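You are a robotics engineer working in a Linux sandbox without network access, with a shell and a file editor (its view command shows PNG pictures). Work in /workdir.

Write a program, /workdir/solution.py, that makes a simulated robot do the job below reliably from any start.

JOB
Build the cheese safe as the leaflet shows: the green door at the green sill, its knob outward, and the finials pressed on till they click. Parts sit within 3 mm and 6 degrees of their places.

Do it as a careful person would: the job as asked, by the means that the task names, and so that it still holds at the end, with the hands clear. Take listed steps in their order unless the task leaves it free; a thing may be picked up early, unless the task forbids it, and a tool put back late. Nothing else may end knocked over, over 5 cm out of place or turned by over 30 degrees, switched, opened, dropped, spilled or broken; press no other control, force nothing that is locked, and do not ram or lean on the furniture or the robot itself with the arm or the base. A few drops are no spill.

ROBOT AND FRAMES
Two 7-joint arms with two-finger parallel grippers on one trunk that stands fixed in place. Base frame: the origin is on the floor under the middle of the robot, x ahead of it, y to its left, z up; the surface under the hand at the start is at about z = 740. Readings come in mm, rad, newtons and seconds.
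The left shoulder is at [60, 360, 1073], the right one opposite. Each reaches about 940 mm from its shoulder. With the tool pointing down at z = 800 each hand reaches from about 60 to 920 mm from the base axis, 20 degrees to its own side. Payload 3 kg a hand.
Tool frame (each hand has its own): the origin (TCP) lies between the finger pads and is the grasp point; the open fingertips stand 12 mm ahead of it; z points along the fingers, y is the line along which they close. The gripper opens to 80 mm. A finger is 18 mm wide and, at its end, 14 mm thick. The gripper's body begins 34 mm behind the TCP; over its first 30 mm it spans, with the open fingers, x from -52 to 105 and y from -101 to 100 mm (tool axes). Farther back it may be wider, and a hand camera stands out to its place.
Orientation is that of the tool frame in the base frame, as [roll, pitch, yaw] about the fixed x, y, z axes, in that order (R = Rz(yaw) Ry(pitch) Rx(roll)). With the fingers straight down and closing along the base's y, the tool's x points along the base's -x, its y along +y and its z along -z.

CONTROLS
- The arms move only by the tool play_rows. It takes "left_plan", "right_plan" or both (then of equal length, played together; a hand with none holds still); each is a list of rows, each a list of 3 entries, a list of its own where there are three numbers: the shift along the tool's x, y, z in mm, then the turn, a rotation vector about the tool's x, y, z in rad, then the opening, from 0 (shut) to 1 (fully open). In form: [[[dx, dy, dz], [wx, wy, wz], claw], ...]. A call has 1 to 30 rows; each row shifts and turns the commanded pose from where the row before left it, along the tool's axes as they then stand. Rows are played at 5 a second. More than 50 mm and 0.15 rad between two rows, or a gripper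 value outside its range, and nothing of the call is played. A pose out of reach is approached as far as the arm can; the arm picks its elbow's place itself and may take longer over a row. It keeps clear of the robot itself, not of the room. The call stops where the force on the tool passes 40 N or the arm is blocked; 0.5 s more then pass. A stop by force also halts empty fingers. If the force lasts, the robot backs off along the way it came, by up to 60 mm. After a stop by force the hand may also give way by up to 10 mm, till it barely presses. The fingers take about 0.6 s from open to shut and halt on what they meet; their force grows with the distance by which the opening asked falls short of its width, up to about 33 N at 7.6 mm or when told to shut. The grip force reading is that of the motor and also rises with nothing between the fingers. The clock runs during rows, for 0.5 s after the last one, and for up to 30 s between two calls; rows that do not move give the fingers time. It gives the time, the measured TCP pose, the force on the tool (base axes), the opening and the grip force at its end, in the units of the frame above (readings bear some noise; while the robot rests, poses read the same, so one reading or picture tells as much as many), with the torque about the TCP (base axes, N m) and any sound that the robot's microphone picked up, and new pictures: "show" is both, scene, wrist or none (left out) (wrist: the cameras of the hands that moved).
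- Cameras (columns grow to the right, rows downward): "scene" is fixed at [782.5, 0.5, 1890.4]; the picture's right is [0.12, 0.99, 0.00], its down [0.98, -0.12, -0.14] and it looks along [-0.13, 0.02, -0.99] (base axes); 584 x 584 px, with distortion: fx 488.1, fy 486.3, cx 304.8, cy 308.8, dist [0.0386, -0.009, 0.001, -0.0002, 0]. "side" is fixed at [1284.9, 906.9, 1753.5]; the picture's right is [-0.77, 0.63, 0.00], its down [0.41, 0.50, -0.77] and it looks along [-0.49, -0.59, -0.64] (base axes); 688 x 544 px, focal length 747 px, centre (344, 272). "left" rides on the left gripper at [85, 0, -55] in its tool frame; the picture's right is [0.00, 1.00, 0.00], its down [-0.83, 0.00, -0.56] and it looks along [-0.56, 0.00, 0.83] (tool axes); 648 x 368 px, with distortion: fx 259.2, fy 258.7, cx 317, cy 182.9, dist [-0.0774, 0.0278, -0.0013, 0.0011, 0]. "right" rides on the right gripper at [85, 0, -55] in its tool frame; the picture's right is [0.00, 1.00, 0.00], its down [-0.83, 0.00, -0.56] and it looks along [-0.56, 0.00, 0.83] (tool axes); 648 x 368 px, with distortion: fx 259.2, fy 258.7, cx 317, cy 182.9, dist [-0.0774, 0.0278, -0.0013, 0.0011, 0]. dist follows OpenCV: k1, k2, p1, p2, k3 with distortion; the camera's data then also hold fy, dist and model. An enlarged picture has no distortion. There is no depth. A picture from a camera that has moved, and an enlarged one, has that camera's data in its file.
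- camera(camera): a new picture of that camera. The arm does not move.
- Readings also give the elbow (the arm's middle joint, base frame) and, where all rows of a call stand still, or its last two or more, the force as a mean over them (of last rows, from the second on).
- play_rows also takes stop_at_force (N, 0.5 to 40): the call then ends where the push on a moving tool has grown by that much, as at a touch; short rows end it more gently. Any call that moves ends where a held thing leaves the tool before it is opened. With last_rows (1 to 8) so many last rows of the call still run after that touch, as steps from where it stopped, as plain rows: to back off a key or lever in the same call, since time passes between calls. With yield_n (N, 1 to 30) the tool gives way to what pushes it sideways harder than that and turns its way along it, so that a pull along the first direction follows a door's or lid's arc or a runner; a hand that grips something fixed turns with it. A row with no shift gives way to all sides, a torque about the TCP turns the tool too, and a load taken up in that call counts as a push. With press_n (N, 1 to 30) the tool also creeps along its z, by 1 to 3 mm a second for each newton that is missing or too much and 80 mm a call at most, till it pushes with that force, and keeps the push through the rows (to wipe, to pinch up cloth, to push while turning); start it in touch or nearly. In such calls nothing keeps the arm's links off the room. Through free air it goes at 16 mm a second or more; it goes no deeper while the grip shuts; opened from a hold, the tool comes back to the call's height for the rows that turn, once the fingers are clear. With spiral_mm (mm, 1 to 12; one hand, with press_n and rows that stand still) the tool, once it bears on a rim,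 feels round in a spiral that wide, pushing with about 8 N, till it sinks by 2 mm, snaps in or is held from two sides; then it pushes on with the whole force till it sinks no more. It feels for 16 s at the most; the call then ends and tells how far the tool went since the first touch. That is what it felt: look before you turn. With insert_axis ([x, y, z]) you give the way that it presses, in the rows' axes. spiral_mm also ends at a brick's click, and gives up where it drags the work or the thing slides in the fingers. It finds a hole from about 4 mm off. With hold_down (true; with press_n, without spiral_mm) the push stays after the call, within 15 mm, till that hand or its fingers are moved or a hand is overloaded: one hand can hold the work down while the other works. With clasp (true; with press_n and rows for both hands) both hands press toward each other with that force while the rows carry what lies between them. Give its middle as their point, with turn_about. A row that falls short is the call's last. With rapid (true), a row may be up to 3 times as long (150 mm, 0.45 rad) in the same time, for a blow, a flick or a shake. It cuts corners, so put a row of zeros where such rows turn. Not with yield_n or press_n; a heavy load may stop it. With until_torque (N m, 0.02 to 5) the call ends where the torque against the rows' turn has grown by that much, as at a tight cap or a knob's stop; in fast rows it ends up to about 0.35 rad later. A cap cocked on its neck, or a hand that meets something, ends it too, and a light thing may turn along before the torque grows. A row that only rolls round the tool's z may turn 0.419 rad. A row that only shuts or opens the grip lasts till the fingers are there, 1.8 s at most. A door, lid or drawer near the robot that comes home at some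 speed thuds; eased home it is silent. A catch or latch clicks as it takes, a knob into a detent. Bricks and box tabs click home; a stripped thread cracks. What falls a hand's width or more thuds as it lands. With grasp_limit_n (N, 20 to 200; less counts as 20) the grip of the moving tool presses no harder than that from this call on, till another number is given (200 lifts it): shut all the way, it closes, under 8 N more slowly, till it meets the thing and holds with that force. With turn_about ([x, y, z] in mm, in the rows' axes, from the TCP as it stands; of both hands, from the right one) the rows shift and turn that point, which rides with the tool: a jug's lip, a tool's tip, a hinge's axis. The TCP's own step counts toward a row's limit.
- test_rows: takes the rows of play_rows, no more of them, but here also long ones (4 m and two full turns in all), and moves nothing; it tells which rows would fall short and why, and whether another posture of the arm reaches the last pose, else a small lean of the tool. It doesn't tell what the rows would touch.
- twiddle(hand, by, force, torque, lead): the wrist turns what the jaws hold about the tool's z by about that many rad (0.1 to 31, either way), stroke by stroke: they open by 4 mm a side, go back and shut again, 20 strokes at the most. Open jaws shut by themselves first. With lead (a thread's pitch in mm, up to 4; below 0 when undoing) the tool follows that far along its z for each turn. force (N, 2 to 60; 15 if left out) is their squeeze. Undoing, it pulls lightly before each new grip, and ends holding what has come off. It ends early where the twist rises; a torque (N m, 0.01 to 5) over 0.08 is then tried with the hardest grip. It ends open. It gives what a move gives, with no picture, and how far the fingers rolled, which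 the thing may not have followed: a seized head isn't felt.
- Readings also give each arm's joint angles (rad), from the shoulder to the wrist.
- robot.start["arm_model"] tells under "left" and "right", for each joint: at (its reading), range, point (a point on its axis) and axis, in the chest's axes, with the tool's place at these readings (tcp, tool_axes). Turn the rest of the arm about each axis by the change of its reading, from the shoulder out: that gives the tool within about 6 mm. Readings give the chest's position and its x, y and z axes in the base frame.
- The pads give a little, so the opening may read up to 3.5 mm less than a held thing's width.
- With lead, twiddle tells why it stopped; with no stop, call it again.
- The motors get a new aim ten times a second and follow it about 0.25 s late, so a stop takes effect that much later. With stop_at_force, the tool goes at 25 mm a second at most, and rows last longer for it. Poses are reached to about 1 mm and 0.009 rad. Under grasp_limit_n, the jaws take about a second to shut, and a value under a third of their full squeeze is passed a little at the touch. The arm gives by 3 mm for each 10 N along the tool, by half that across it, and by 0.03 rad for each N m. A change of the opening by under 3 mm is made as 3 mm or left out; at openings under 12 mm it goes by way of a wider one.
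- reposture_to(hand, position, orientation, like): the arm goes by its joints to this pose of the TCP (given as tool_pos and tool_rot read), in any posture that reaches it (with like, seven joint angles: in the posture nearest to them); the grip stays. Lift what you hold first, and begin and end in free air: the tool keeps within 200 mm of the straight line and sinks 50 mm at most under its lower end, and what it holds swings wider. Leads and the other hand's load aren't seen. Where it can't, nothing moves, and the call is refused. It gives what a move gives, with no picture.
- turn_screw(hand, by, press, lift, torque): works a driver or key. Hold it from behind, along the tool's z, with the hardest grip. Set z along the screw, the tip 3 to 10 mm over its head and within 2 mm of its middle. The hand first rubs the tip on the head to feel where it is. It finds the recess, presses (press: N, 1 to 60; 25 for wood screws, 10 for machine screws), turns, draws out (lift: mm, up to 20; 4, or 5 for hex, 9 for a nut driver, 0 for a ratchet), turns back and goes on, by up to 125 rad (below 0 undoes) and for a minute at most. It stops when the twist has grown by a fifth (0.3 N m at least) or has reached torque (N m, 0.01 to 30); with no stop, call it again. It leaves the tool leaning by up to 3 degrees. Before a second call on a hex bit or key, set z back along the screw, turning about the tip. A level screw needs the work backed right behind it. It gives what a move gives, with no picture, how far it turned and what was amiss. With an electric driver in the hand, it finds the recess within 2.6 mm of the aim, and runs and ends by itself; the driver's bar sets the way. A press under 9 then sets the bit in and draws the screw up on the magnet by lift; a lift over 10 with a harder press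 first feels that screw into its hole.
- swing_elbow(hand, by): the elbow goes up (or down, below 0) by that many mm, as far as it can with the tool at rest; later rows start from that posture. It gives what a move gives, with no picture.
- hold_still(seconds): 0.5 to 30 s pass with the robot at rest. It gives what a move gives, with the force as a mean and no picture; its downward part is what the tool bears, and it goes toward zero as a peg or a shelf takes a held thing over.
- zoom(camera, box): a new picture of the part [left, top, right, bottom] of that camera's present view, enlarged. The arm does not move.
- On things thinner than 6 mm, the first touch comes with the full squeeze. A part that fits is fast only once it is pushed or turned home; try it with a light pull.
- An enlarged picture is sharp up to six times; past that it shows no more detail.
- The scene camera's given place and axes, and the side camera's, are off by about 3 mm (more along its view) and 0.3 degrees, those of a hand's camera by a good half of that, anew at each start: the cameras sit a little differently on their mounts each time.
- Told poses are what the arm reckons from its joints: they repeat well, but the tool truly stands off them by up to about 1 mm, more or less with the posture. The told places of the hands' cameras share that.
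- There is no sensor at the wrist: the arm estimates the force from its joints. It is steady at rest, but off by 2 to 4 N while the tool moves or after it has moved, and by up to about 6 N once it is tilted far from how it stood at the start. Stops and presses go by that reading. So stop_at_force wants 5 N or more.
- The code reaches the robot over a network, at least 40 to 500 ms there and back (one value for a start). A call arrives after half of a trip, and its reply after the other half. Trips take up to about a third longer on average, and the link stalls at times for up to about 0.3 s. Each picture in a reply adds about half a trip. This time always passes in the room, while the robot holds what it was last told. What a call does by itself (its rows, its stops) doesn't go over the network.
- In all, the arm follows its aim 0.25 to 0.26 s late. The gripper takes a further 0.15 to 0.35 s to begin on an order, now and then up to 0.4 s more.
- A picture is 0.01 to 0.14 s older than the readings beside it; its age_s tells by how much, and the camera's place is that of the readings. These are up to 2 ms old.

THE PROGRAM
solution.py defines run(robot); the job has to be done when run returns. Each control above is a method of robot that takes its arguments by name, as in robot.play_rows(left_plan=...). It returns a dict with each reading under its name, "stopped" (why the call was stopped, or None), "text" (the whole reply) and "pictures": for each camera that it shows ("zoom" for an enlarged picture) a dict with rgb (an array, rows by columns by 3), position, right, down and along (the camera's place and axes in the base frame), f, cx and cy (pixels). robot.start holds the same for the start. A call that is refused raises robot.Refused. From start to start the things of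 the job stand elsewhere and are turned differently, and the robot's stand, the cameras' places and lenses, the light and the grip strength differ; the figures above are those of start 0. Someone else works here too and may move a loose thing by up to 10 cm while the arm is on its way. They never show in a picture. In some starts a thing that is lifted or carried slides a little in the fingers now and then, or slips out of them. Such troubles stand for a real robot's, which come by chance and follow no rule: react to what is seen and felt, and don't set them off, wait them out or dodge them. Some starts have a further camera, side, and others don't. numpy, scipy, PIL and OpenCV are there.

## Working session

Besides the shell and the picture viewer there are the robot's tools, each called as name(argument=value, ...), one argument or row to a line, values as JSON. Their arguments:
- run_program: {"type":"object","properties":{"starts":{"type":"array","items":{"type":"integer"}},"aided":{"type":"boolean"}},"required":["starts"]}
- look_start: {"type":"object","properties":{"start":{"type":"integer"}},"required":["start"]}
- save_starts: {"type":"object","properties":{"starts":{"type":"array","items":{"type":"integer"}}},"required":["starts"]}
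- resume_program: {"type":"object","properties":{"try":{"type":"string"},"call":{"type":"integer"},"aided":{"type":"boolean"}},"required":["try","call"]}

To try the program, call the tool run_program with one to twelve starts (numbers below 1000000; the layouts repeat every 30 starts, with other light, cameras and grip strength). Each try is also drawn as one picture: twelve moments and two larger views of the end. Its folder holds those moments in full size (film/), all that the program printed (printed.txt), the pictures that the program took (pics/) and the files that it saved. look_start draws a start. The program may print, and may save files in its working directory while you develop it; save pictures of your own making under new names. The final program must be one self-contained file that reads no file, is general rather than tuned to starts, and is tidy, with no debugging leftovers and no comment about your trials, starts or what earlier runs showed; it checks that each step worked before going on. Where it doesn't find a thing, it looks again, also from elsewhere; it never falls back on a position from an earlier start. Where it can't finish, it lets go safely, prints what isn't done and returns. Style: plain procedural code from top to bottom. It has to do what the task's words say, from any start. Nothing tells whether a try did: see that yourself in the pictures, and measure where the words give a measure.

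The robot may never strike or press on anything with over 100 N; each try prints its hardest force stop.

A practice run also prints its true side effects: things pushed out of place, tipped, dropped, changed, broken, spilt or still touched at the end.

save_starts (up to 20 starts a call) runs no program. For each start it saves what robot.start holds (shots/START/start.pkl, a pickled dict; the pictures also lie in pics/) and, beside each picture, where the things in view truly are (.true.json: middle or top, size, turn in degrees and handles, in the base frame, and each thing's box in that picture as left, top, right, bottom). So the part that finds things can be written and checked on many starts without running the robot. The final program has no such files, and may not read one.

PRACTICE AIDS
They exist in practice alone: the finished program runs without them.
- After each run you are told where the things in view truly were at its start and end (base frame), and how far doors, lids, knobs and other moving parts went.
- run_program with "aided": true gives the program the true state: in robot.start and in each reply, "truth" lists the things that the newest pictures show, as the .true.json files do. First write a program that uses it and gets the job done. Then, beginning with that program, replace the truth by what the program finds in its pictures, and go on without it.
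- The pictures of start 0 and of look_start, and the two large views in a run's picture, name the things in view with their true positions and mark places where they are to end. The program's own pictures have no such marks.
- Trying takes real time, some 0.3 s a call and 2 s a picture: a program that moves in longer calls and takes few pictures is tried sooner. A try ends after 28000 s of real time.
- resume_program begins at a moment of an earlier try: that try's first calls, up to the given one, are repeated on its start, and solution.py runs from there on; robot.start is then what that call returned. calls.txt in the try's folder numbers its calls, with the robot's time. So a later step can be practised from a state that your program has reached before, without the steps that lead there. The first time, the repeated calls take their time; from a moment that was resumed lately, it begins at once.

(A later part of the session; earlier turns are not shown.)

```bash
cd /workdir && wc -l src/*.py dev/*.py && cat src/a_geometry.py src/b_vision.py src/c_search.py
```

```text
  210 src/a_geometry.py
  204 src/b_vision.py
  144 src/c_search.py
  203 src/d_arm.py
  193 src/e_motion.py
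  124 src/f_find.py
  234 src/g_job.py
   48 dev/a_log.py
   21 dev/b_truth.py
   25 dev/c_diag.py
    6 dev/d_stop.py
   12 dev/x_press.py
 1424 total
import cv2
import numpy as np
from scipy.spatial.transform import Rotation
from scipy.stats import qmc

# ---------------------------------------------------------------- poses (4 x 4, mm)

DEG = np.pi / 180
UP = np.array([0.0, 0.0, 1.0])


def frame(rotation=None, position=(0, 0, 0)):
    pose = np.eye(4)
    if rotation is not None:
        pose[:3, :3] = rotation
    pose[:3, 3] = position
    return pose


def shift(x, y, z):
    return frame(None, (x, y, z))


def turn(axis, degrees):
    return frame(Rotation.from_euler(axis, degrees, degrees=True).as_matrix())


def raised(pose, height):
    return shift(0, 0, height) @ pose


def inverse(pose):
    return np.linalg.inv(pose)


def carry(pose, points):
    return np.asarray(points, float) @ pose[:3, :3].T + pose[:3, 3]


def carry_each(poses, point):
    return poses[:, :3, :3] @ point + poses[:, :3, 3]


def unit(vectors):
    vectors = np.asarray(vectors, float)
    return vectors / (np.linalg.norm(vectors, axis=-1, keepdims=True) + 1e-12)


def rotvec(rotation):
    return Rotation.from_matrix(rotation).as_rotvec()


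def heading(pose):
    return np.arctan2(pose[1, 0], pose[0, 0]) / DEG


def lean(pose):
    return np.arccos(np.clip(pose[2, 2], -1, 1)) / DEG


def apart(a, b):
    """Distance (mm) and angle (degrees) between two poses."""
    return np.linalg.norm(a[:3, 3] - b[:3, 3]), np.linalg.norm(rotvec(a[:3, :3].T @ b[:3, :3])) / DEG


def along(axis, position, x_near=(1.0, 0.0, 0.0)):
    """The pose at position whose z is axis and whose x is nearest to x_near."""
    z = unit(axis)
    y = np.cross(z, x_near)
    y = unit(y if np.linalg.norm(y) > 1e-3 else np.cross(z, [0.3, 0.5, 0.8]))
    return frame(np.column_stack([np.cross(y, z), y, z]), position)


# ---------------------------------------------------------------- shapes
# A shape has straight edges, turned solids (axis point and a profile of radius, height), and
# boxes (pose, half sizes) that stand for it where it hides things or is in the way.

def box(xs, ys, zs):
    spans = np.array([xs, ys, zs], float)
    return shift(*spans.mean(1)), np.abs(spans[:, 1] - spans[:, 0]) / 2


def placed(pose, boxes):
    return [(pose @ centre, half) for centre, half in boxes]


def outline(points):
    points = np.array(points, float)
    return list(np.stack([points, np.roll(points, -1, 0)], 1))


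def rectangle(xs, ys):
    return [(xs[0], ys[0]), (xs[1], ys[0]), (xs[1], ys[1]), (xs[0], ys[1])]


def level(corners, z):
    return outline([(x, y, z) for x, y in corners])


def prism(corners, low, high):
    return level(corners, low) + level(corners, high) + [np.array([(x, y, low), (x, y, high)]) for x, y in corners]


def circle(x, y, z, radius):
    return level([(x + radius * np.cos(a), y + radius * np.sin(a)) for a in np.arange(20) * 18 * DEG], z)


def shape(edges=(), boxes=(), turned=(), bulk=()):
    """bulk: further boxes, around the turned solids, that are in the way but hide nothing."""
    return {"edges": np.array(edges, float).reshape(-1, 2, 3), "boxes": list(boxes),
            "turned": [(np.array(at, float), np.array(profile, float)) for at, profile in turned],
            "bulk": list(boxes) + list(bulk)}


def combined(parts):
    """One shape made of several (shape, pose); turned solids must stand upright in it."""
    return {"edges": np.concatenate([carry(pose, model["edges"]) for model, pose in parts]),
            "boxes": [b for model, pose in parts for b in placed(pose, model["boxes"])],
            "turned": [(carry(pose, at), profile) for model, pose in parts for at, profile in model["turned"]],
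            "bulk": [b for model, pose in parts for b in placed(pose, model["bulk"])]}


def corners_of(boxes):
    signs = np.array([(x, y, z) for x in (-1, 1) for y in (-1, 1) for z in (-1, 1)])
    return np.concatenate([carry(pose, signs * half) for pose, half in boxes])


TABLE = 740.0
PITCH = 80.0          # from the middle of the safe to a post, along each axis
FLOOR_THICK = 24.0
BOARD_THICK = 12.0
TENON = 12.0
POST_HIGH = 140.0     # from shoulder to shoulder
PIN_TOP = 168.0
PANEL_HIGH = 138.0
ROOF_THICK = 12.0
FINIAL_HIGH = 33.0
CORNERS = [(-PITCH, -PITCH), (PITCH, -PITCH), (PITCH, PITCH), (-PITCH, PITCH)]

# Floor: origin in the middle of its top, x toward the sill.
FLOOR = shape(
    prism(rectangle((-105, 105), (-105, 105)), -FLOOR_THICK, 0) + level(rectangle((-58, 58), (-58, 58)), 0)
    + level(rectangle((89, 105), (-50, 50)), 0.2)
    + [e for x, y in CORNERS for e in level(rectangle((x - 7.25, x + 7.25), (y - 7.25, y + 7.25)), 0)],
    [box((-105, 105), (-105, 105), (-FLOOR_THICK, 0))])

# Post: origin in the middle of its lower shoulder, grooves toward +x and +y.
POST = shape(
    prism([(-12, -12), (12, -12), (12, -3.8), (6, -3.8), (6, 3.8), (12, 3.8), (12, 12), (3.8, 12), (3.8, 6),
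           (-3.8, 6), (-3.8, 12), (-12, 12)], 0, POST_HIGH) + prism(rectangle((-7, 7), (-7, 7)), 1 - TENON, 0),
    [box((-12, 6), (-12, 6), (0, POST_HIGH)), box((-12, 12), (-12, -3.8), (0, POST_HIGH)),
     box((-12, -3.8), (-12, 12), (0, POST_HIGH)), box((3.8, 12), (3.8, 12), (0, POST_HIGH)),
     box((-7, 7), (-7, 7), (-TENON, 0))],
    [((0, 0, 0), [(5, POST_HIGH), (5, PIN_TOP - 3), (3, PIN_TOP)])],
    [box((-5, 5), (-5, 5), (POST_HIGH, PIN_TOP))])

# Panel and door: origin in the middle of the lower edge, x across it (toward the door's knob).
PANEL_EDGES = (prism(rectangle((-3, 3), (-73, 73)), 4, PANEL_HIGH - 4) + prism(rectangle((-3, 3), (-57, 57)), 16, 122)
               + level(rectangle((-2, 2), (-71, 71)), 0) + level(rectangle((-2, 2), (-71, 71)), PANEL_HIGH))
PANEL_RAILS = [box((-3, 3), (-73, -57), (4, 134)), box((-3, 3), (57, 73), (4, 134)),
               box((-3, 3), (-73, 73), (4, 16)), box((-3, 3), (-73, 73), (122, 134)), box((-0.4, 0.4), (-60, 60), (14, 124))]
PANEL_SLAB = box((-3, 3), (-73, 73), (0, PANEL_HIGH))
PANEL = shape(PANEL_EDGES, PANEL_RAILS, (), [PANEL_SLAB])
DOOR_KNOB = np.array([11.0, 0.0, 129.0])
DOOR = shape(PANEL_EDGES, PANEL_RAILS + [box((3, 14), (-6, 6), (123, 135))], (), [PANEL_SLAB])

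# Roof: origin in the middle of its underside.
ROOF = shape(
    prism(rectangle((-105, 105), (-105, 105)), 0, ROOF_THICK) + [e for x, y in CORNERS for e in circle(x, y, ROOF_THICK, 6)],
    [box((-105, 105), (-105, 105), (0, ROOF_THICK))],
    [((0, 0, 0), [(20, 12), (20, 15), (13, 15.5), (13, 44), (17, 47), (14.5, 54), (12, 55)])],
    [box((-17, 17), (-17, 17), (12, 55))])

# Finial: origin in the middle of its foot, z toward its head.
FINIAL_PROFILE = [(11, 0), (12, 1.5), (12, 18), (9.1, 21), (11, 26), (8.1, 31.2)]
FINIAL = shape(circle(0, 0, 0, 5.4), (), [((0, 0, 0), FINIAL_PROFILE)], [box((-11, 11), (-11, 11), (0, FINIAL_HIGH))])
FINIAL_RIMS = np.array([circle(0, 0, z, radius) for radius, z in FINIAL_PROFILE])[:, :, 0]
FINIAL_MIDDLE = np.array([0.0, 0.0, 15.0])

# Rack: origin on the table under its middle, x along the rows of slots, y toward the posts' row.
RACK_SLOTS = (-105, -35, 35, 105)
RACK = shape(
    prism(rectangle((-140, 140), (-135, 135)), 0, BOARD_THICK) + prism(rectangle((-125, 125), (80, 120)), BOARD_THICK, 26)
    + prism(rectangle((-125, 125), (-125, 45)), BOARD_THICK, 28),
    [box((-140, 140), (-135, 135), (0, BOARD_THICK)), box((-125, 125), (80, 120), (0, 26)),
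     box((-125, 125), (-125, 45), (0, 28))])

# Roof board: origin on the table under its middle, x toward the finials' end.
BOARD = shape(prism(rectangle((-150, 150), (-125, 125)), 0, BOARD_THICK), [box((-150, 150), (-125, 125), (0, BOARD_THICK))])

# Leaflet: origin on the table under its middle, x toward its printed side; it leans back.
LEAFLET = shape(outline([(96, -210, 1), (96, 210, 1), (-38, 210, 265), (-38, -210, 265)]), (), (),
                [box((-110, 110 - 40 * k), (-225, 225), (0, 70 * (k + 1))) for k in range(4)])

SHAPES = {"floor": FLOOR, "post": POST, "panel": PANEL, "door": DOOR, "roof": ROOF, "finial": FINIAL,
          "rack": RACK, "board": BOARD, "leaflet": LEAFLET}

# The hand, in the tool's frame.
OPEN = 80.0
FINGER_EDGES = np.array([
    [(8.6, 9.35, 9.8), (8.6, 9.35, -4.6)], [(9.0, 14.2, 8.3), (8.8, 14.3, -4.6)], [(8.5, 9.0, 10.35), (8.5, 2.0, 10.35)],
    [(8.8, 14.3, -5.2), (8.8, 9.6, -5.2)], [(8.3, 8.0, -5.35), (-7.7, 8.0, -5.35)], [(-8.1, 7.6, -5.35), (-8.1, 1.0, -5.35)]])
PALM = [box((-20, 20), (-102, 102), (-60, -34)), box((-28, 28), (-104, 104), (-110, -60)),
        box((-53, -28), (-19, 19), (-84, -42)), (shift(93, 0, -64) @ turn("y", -34), np.array([14.0, 15.0, 16.0])),
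        box((28, 90), (-15, 15), (-100, -66)), box((-70, 70), (-70, 70), (-160, -108))]


def finger_boxes(width):
    return [box((-x, x), side * (width / 2 + np.array(ys)), zs) for side in (-1, 1)
            for x, ys, zs in ((9, (0, 14), (-6, 12)), (11, (8, 27), (-34, -5)))]


# ---------------------------------------------------------------- pictures

def as_view(picture, correction=(0, 0, 0)):
    """A picture with its camera's pose; correction moves the camera along its own axes."""
    axes = np.column_stack([picture["right"], picture["down"], picture["along"]])
    rgb = np.asarray(picture["rgb"])
    return {"pose": frame(Rotation.from_matrix(axes).as_matrix(), picture["position"]) @ shift(*correction),
            "f": np.array([picture["f"], picture.get("fy", picture["f"])]), "c": np.array([picture["cx"], picture["cy"]]),
            "dist": picture.get("dist"), "size": np.array(rgb.shape[1::-1]),
            "rgb": cv2.GaussianBlur(rgb.astype(np.float32), (0, 0), 0.6)}


def project(view, points):
    """Pixels of points in the base frame; those behind the camera land far outside."""
    local = (np.asarray(points, float) - view["pose"][:3, 3]) @ view["pose"][:3, :3]
    depth = np.maximum(local[..., 2], 1.0)
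    x, y = local[..., 0] / depth, local[..., 1] / depth
    if view["dist"] is not None:
        k1, k2, p1, p2, k3 = view["dist"]
        r2 = np.minimum(x * x + y * y, 3.0)
        gain = 1 + r2 * (k1 + r2 * (k2 + r2 * k3))
        x, y = x * gain + 2 * p1 * x * y + p2 * (r2 + 2 * x * x), y * gain + p1 * (r2 + 2 * y * y) + 2 * p2 * x * y
    pixels = np.stack([x, y], -1) * view["f"] + view["c"]
    return np.where(local[..., 2:] > 1.0, np.clip(pixels, -1e4, 1e4), -1e4)


def sight_line(view, pixel):
    flat = (np.asarray(pixel, float) - view["c"]) / view["f"]
    if view["dist"] is not None:
        flat = cv2.undistortPoints(flat.reshape(1, 1, 2), np.eye(3), np.array(view["dist"], float)).ravel()
    return unit(view["pose"][:3, :3] @ [flat[0], flat[1], 1.0])


def inside(view, pixels, border=2):
    return np.all((pixels > border) & (pixels < view["size"] - border), -1)


def sample(image, pixels):
    """Image values at an (n, m, 2) array of pixel places."""
    grid = (pixels - 0.5).astype(np.float32)
    return cv2.remap(image, grid[..., 0], grid[..., 1], cv2.INTER_LINEAR, borderMode=cv2.BORDER_REPLICATE)


def green(rgb):
    """How green each colour is, from 0 to 1."""
    return np.clip(10 * (rgb[..., 1] - np.maximum(rgb[..., 0], rgb[..., 2])) / (rgb[..., 1] + 12), 0, 1)


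def white(rgb):
    return np.clip(5 * (rgb.min(-1) / (rgb.max(-1) + 20) - 0.5), 0, 1)


def hidden(eye, points, boxes):
    """Which points lie behind or inside one of the boxes, seen from eye."""
    if not len(boxes) or not len(points):
        return np.zeros(len(points), bool)
    poses, halves = np.array([b[0] for b in boxes]), np.array([b[1] for b in boxes]) - 0.15
    start = np.einsum("bji,bj->bi", poses[:, :3, :3], eye - poses[:, :3, 3])[:, None]
    way = (points - eye) @ poses[:, :3, :3]
    way[np.abs(way) < 1e-9] = 1e-9
    a, b = (-halves[:, None] - start) / way, (halves[:, None] - start) / way
    enter, leave = np.minimum(a, b).max(-1), np.maximum(a, b).min(-1)
    return ((enter < leave) & (enter < 1) & (leave > 0)).any(0)


def behind_turned(eye, points, at, profile):
    """Which points are hidden by a turned solid; all in the solid's own frame."""
    steps = np.concatenate([np.arange(0.5, 6, 0.75), np.arange(6, 60, 2.0)])
    way = points[:, None] + unit(eye - points)[:, None] * steps[:, None] - at
    radius = np.interp(way[..., 2], profile[:, 1], profile[:, 0], left=0, right=0)
    return (np.hypot(way[..., 0], way[..., 1]) < radius - 0.12).any(1)


def turned_edges(eye, at, profile):
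    """The rims of a turned solid and the lines where it turns away from the eye."""
    edges = [e for radius, z in profile for e in circle(at[0], at[1], at[2] + z, radius)]
    eye = eye - at
    for (r0, z0), (r1, z1) in zip(profile, profile[1:]):
        cosine = (r0 + (r1 - r0) * (eye[2] - z0) / (z1 - z0)) / max(np.hypot(eye[0], eye[1]), 1e-6)
        if abs(cosine) < 1:
            for side in (-1, 1):
                a = np.arctan2(eye[1], eye[0]) + side * np.arccos(cosine)
                edges.append(at + np.array([[r * np.cos(a), r * np.sin(a), z] for r, z in ((r0, z0), (r1, z1))]))
    return edges


def edge_points(view, model, pose, others, most):
    """Points on the model's edges that this view can see, and the edges' directions there."""
    eye = view["pose"][:3, 3]
    own_eye = carry(inverse(pose), eye)
    edges = list(model["edges"]) + [e for at, profile in model["turned"] for e in turned_edges(own_eye, at, profile)]
    edges = np.array(edges)
    ends = carry(pose, edges)
    depth = np.maximum((ends - eye) @ view["pose"][:3, 2], 20.0)
    across = np.linalg.norm(np.cross(ends[:, 1] - ends[:, 0], unit(ends.mean(1) - eye)), axis=1)
    length = across * view["f"][0] / depth.mean(1)
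    count = np.clip(np.ceil(length / 5), 1, 150).astype(int)
    which = np.repeat(np.arange(len(edges)), count)
    part = np.concatenate([(np.arange(n) + 0.5) / n for n in count])[:, None]
    own = edges[which, 0] * (1 - part) + edges[which, 1] * part
    points = carry(pose, own)
    keep = np.flatnonzero(inside(view, project(view, points), 4) & (length[which] > 0.8))
    keep = keep[~hidden(eye, points[keep], placed(pose, model["boxes"]) + list(others) + view.get("hiders", []))]
    for at, profile in model["turned"]:
        keep = keep[~behind_turned(own_eye, own[keep], at, profile)]
    if len(keep) > most:
        keep = keep[np.linspace(0, len(keep) - 1, most).astype(int)]
    return points[keep], unit(ends[which[keep], 1] - ends[which[keep], 0])


def edges_near(view, pixels, normals, reach, most=8):
    """Across each point: how far off the strongest edges of the picture lie (px), and how marked they are (0 to 1)."""
    offsets = np.arange(-reach - 2, reach + 2.1, 0.5 if reach < 16 else 1.0)
    step = offsets[1] - offsets[0]
    line = pixels[:, None] + normals[:, None] * offsets[:, None]
    tangents = normals[:, None, ::-1] * [-1, 1]
    colours = np.mean([sample(view["rgb"], line + tangents * k) for k in (-3, -1.5, 0, 1.5, 3)], 0)
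    span = int(round(1 / step))
    slope = np.zeros(colours.shape[:2])
    slope[:, span:-span] = (np.linalg.norm(colours[:, 2 * span:] - colours[:, :-2 * span], axis=-1)
                            / (np.linalg.norm(colours[:, span:-span], axis=-1) + 50))
    left, mid, right = slope[:, :-2], slope[:, 1:-1], slope[:, 2:]
    peaks = np.where((mid > left) & (mid >= right) & (left > 0) & (right > 0) & inside(view, line[:, 1:-1], 1), mid, 0)
    best = np.argsort(-peaks, 1)[:, :most]
    left, mid, right, height = (np.take_along_axis(a, best, 1) for a in (left, mid, right, peaks))
    where = offsets[1:-1][best] + step * np.clip(0.5 * (left - right) / (left - 2 * mid + right - 1e-9), -0.5, 0.5)
    return where, height ** 2 / (height ** 2 + 0.04 ** 2)


def nudged(pose, axes, change):
    """The pose shifted by change[:3] and turned by change[3:] (rad), along and about the given axes."""
    return axes @ frame(Rotation.from_rotvec(change[3:]).as_matrix(), change[:3]) @ inverse(axes) @ pose


def edge_evidence(views, model, pose, axes, spread, others, most=450):
    """For each visible edge point: its motion across the edge per unit of spread, the picture's edges
    near it, and their strength. Distances count in units of what a good fit may miss by."""
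    moves, found, strengths = [], [], []
    for view in views:
        points, ways = edge_points(view, model, pose, others, most)
        if not len(points):
            continue
        pixels = project(view, points)
        normals = unit(project(view, points + 0.1 * ways) - pixels)[:, ::-1] * [-1, 1]
        motions = [np.tile(a, (len(points), 1)) for a in axes[:3, :3].T]
        motions += [np.cross(a, points - axes[:3, 3]) for a in axes[:3, :3].T]
        move = np.column_stack([((project(view, points + 1e-3 * m) - pixels) * normals).sum(1) * 1e3 for m in motions]) * spread
        depth = (points - view["pose"][:3, 3]) @ view["pose"][:3, 2]
        slack = np.hypot(0.45, 0.13 * view["f"][0] / depth)[:, None]
        reach = np.clip(np.percentile(np.linalg.norm(move, axis=1), 90) * 1.2 + 3 * slack.mean(), 3, 160)
        where, strength = edges_near(view, pixels, normals, int(reach))
        moves.append(move / slack)
        found.append(where / slack)
        strengths.append(strength)
    if not moves:
        return np.zeros((0, 6)), np.zeros((0, 8)), np.zeros((0, 8))
    return np.vstack(moves), np.vstack(found), np.vstack(strengths)


def settle(moves, found, strengths, guesses, widths, middle):
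    """Lets each guess slide to the nearest agreement of model and picture; gives the guesses and their support."""
    weight = 40.0 / len(moves)
    for width in widths:
        miss = found[None] - (guesses @ moves.T)[..., None]
        pull = strengths * np.exp(-0.5 * (miss / width) ** 2)
        nearest = pull.argmax(-1)[..., None]
        miss, pull = np.take_along_axis(miss, nearest, -1)[..., 0], np.take_along_axis(pull, nearest, -1)[..., 0]
        stiff = np.einsum("gn,ni,nj->gij", pull * weight / width ** 2, moves, moves) + 2 * np.eye(6)
        force = (pull * weight / width ** 2 * miss) @ moves + 2 * (middle - guesses)
        guesses = guesses + np.linalg.solve(stiff, force[..., None])[..., 0]
    return guesses, pull.mean(1)


def fit(views, model, pose, spread, axes=None, others=()):
    """The pose near the given one at which the model's edges lie on the pictures' edges, and the share that does.
    spread: how far it may be off along (mm) and about (degrees) the axes; others: boxes that may hide it."""
    axes = pose if axes is None else axes
    spread = np.array(spread, float) * [1, 1, 1, DEG, DEG, DEG] + 1e-6
    moves, found, strengths = edge_evidence(views, model, pose, axes, spread, others)
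    if len(moves) < 12:
        return pose, 0.0
    trials = np.vstack([np.zeros(6), qmc.Sobol(6, seed=1).random_base2(12) * 2 - 1])
    sizes = np.sqrt((moves ** 2).mean(0))
    width = 1.5
    while np.prod(np.maximum(sizes / width, 1)) > len(trials) / 4:
        width *= 1.15
    few = np.linspace(0, len(moves) - 1, min(len(moves), 250)).astype(int)
    grid = np.arange(-200, 201) * width / 4
    table = (strengths[few, :, None] * np.exp(-0.5 * ((found[few, :, None] - grid) / width) ** 2)).max(1)
    cells = np.clip(np.rint(trials @ moves[few].T * 4 / width).astype(int) + 200, 0, 400)
    best = np.argsort(-table[np.arange(len(few)), cells].mean(1))[:40]
    widths = np.concatenate([np.geomspace(width, 1.2, 8), [1.2, 1.2]])
    guesses, support = settle(moves[few], found[few], strengths[few], np.vstack([trials[best], trials[:1]]), widths, 0)
    change = guesses[np.argmax(support - 0.01 * (guesses ** 2).sum(1))]
    for widths in ((2.5, 2, 1.5, 1.2), (1.5, 1.2, 1.2)):
        now = nudged(pose, axes, change * spread)
        moves, found, strengths = edge_evidence(views, model, now, nudged(axes, axes, change * spread), spread * 0.1, others)
        if len(moves) < 12:
            return now, 0.0
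        step, support = settle(moves * 10, found, strengths, np.zeros((1, 6)), widths, -change)
        change = change + step[0]
    return nudged(pose, axes, change * spread), float(support[0])


# ---------------------------------------------------------------- searching the table

CELL = 3.0
GRID = np.stack(np.meshgrid(np.arange(150, 1080, CELL), np.arange(-690, 690, CELL), indexing="ij"), -1)
RIM = 80              # cells of padding round the maps


def from_above(view, z):
    """The picture laid out on the level plane at z, and where it covers that plane."""
    pixels = project(view, np.dstack([GRID, np.full(GRID.shape[:2], z)]))
    return sample(view["rgb"], pixels), inside(view, pixels, 3)


def edge_maps(views, z):
    """For twelve directions: how well the views show an edge that runs that way, in the plane at z."""
    maps = np.zeros((12,) + GRID.shape[:2], np.float32)
    for view in views:
        rgb, seen = from_above(view, z)
        scale = (np.linalg.norm(rgb, axis=-1, keepdims=True) + 50) * 4
        gx, gy = (cv2.Sobel(rgb, cv2.CV_32F, dx, dy) / scale for dx, dy in ((0, 1), (1, 0)))
        xx, xy, yy = (gx * gx).sum(-1), (gx * gy).sum(-1), (gy * gy).sum(-1)
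        for k in range(12):
            across = ((yy - xx) * np.cos(k * 30 * DEG) - 2 * xy * np.sin(k * 30 * DEG)) / (xx + yy + 0.07 ** 2)
            across = (np.maximum(across, 0) ** 2 * seen).astype(np.float32)
            maps[k] += across - cv2.blur(across, (11, 11))
    return maps / len(views)


def colour_map(views, z, colour):
    return np.mean([colour(rgb) * seen for rgb, seen in (from_above(view, z) for view in views)], 0).astype(np.float32)


def peaks_of(score, count, spacing):
    score, cells = score.copy(), []
    for _ in range(count):
        cells.append(np.unravel_index(score.argmax(), score.shape))
        score[np.linalg.norm(GRID - GRID[cells[-1]], axis=-1) < spacing] = -np.inf
    return cells


def search(views, model, rest, yaws, marks=(), colour=green, near=None):
    """A few poses at which a thing may be that rests like rest, turned by one of the yaws; the likeliest first.
    marks are points on it that have the colour; near is a point and a radius."""
    edges = carry(rest, model["edges"])
    edges = edges[np.abs(edges[:, 0, 2] - edges[:, 1, 2]) < 1]
    ways = edges[:, 1] - edges[:, 0]
    lengths = np.linalg.norm(ways, axis=1)
    places = np.linspace(0, lengths.sum(), 600, endpoint=False)
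    which = np.searchsorted(np.cumsum(lengths), places, side="right")
    points = edges[which, 1] - unit(ways[which]) * (np.cumsum(lengths)[which] - places)[:, None]
    shown = np.flatnonzero(~hidden(9000 * UP, points + 2 * UP, [(pose, half + 1) for pose, half in placed(rest, model["boxes"])]))
    shown = shown[np.linspace(0, len(shown) - 1, 110).astype(int)]
    points, angles = points[shown], np.arctan2(ways[which[shown], 1], ways[which[shown], 0]) / DEG
    marks = carry(rest, np.reshape(marks, (-1, 3)))
    edge_planes = {z: np.pad(edge_maps(views, z), ((0, 0), (RIM, RIM), (RIM, RIM))) for z in set(np.rint(points[:, 2] / 2) * 2)}
    mark_planes = {z: np.pad(colour_map(views, z, colour), RIM) for z in set(marks[:, 2])}
    rows, columns = GRID.shape[:2]
    best, best_yaw = np.full((rows, columns), -np.inf), np.zeros((rows, columns))
    for yaw in yaws:
        layers = [edge_planes[np.rint(p[2] / 2) * 2][int(np.rint((a + yaw) / 15)) % 12] for p, a in zip(points, angles)]
        layers += [mark_planes[p[2]] for p in marks]
        cells = np.rint(carry(turn("z", yaw), np.vstack([points, marks]))[:, :2] / CELL).astype(int) + RIM
        sums = np.zeros((2, rows, columns), np.float32)
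        for k, (layer, (i, j)) in enumerate(zip(layers, cells)):
            sums[int(k >= len(points))] += layer[i:i + rows, j:j + columns]
        score = sums[0] / len(points) * (0.3 + sums[1] / len(marks) if len(marks) else 1)
        best_yaw[score > best] = yaw
        best = np.maximum(best, score)
    if near:
        best[np.linalg.norm(GRID - near[0][:2], axis=-1) > near[1]] = -np.inf
    return [shift(*GRID[cell], 0) @ turn("z", best_yaw[cell]) @ rest for cell in peaks_of(best, 4, 20)]


def colour_at(views, points, colour=green, boxes=()):
    """The mean of a colour measure at the points, over all views that see them."""
    values = [[]]
    for view in views:
        pixels = project(view, points)
        seen = inside(view, pixels) & ~hidden(view["pose"][:3, 3], points, list(boxes) + view.get("hiders", []))
        values.append(colour(sample(view["rgb"], pixels[None]))[0, seen])
    values = np.concatenate(values)
    return values.mean() if len(values) else 0.0


def green_spots(views, z, boxes):
    """The middles of finial-sized green spots near the plane at z that do not lie behind one of the boxes."""
    total, count = np.zeros((2,) + GRID.shape[:2], np.float32)
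    points = np.dstack([GRID, np.full(GRID.shape[:2], z)])
    for view in views:
        rgb, seen = from_above(view, z)
        value = green(rgb) * seen
        cells = np.nonzero(cv2.dilate(value, np.ones((3, 3))) > 0.3)
        seen[cells] &= ~hidden(view["pose"][:3, 3], points[cells], list(boxes) + view.get("hiders", []))
        total += value * seen
        count += seen
    value = total / np.maximum(count, 1.5)
    score = cv2.GaussianBlur(value, (0, 0), 2) - cv2.GaussianBlur(value, (0, 0), 8)
    return [points[cell] for cell in peaks_of(score, 8, 22) if score[cell] > 0.2]


def green_patch(view, point):
    """The green patch of the picture that lies nearest to the point, as a mask, or None."""
    mask = cv2.morphologyEx((green(cv2.GaussianBlur(view["rgb"], (0, 0), 1.2)) > 0.3).astype(np.uint8), cv2.MORPH_CLOSE, np.ones((7, 7)))
    count, labels, stats, middles = cv2.connectedComponentsWithStats(mask)
    scale = view["f"][0] / np.linalg.norm(point - view["pose"][:3, 3])
    fitting = [k for k in range(1, count) if 200 < stats[k, cv2.CC_STAT_AREA] / scale ** 2 < 2200]
    if not fitting:
        return None
    return labels == min(fitting, key=lambda k: np.linalg.norm(middles[k] - project(view, point)))


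def finial_overlap(view, mask, pose):
    """How well a finial at this pose would cover the mask, from 0 to 1."""
    rims = project(view, carry(pose, FINIAL_RIMS)) / 4
    drawn = np.zeros(mask.shape, np.uint8)
    for k in range(len(rims) - 1):
        cv2.fillConvexPoly(drawn, cv2.convexHull((rims[k:k + 2].reshape(-1, 2) * 16 - 8).astype(np.int32)), 1, shift=4)
    return (drawn & mask).sum() / max((drawn | mask).sum(), 1)


def finial_in(views, point):
    """The pose of the finial that the views show near the point, however it lies, or None."""
    masks = [green_patch(view, point) for view in views]
    if any(mask is None for mask in masks):
        return None
    lines = [sight_line(view, np.argwhere(mask).mean(0)[::-1] + 0.5) for view, mask in zip(views, masks)]
    across = [np.eye(3) - np.outer(line, line) for line in lines]
    middle = np.linalg.solve(sum(across) + 1e-3 * np.eye(3), sum(a @ view["pose"][:3, 3] for a, view in zip(across, views)) + 1e-3 * point)
    masks = [mask[2::4, 2::4].astype(np.uint8) for mask in masks]
    poses = [along((turn("z", yaw) @ turn("y", tip))[:3, 2], middle) @ shift(*-FINIAL_MIDDLE)
             for tip in range(0, 181, 15) for yaw in range(0, 360, 15 if 0 < tip < 180 else 360)]
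    poses.sort(key=lambda pose: -sum(finial_overlap(view, mask, pose) for view, mask in zip(views, masks)))
    flipped = [pose @ shift(*FINIAL_MIDDLE) @ turn("x", 180) @ shift(*-FINIAL_MIDDLE) for pose in poses[:2]]
    fits = [fit(views, FINIAL, pose, (3, 3, 3, 12, 12, 0), pose @ shift(*FINIAL_MIDDLE)) for pose in poses[:3] + flipped]
    pose, support = max(fits, key=lambda found: found[1])
    return pose if support > 0.35 else None


def agreement(views, model, pose, others=()):
    """The number of the model's edge points that the views bear out, less a toll on each one."""
    _, found, strengths = edge_evidence(views, model, pose, pose, np.full(6, 1e-6), others, most=5000)
    return ((strengths * np.exp(-0.5 * (found / 1.5) ** 2)).max(1) - 0.35).sum()
```

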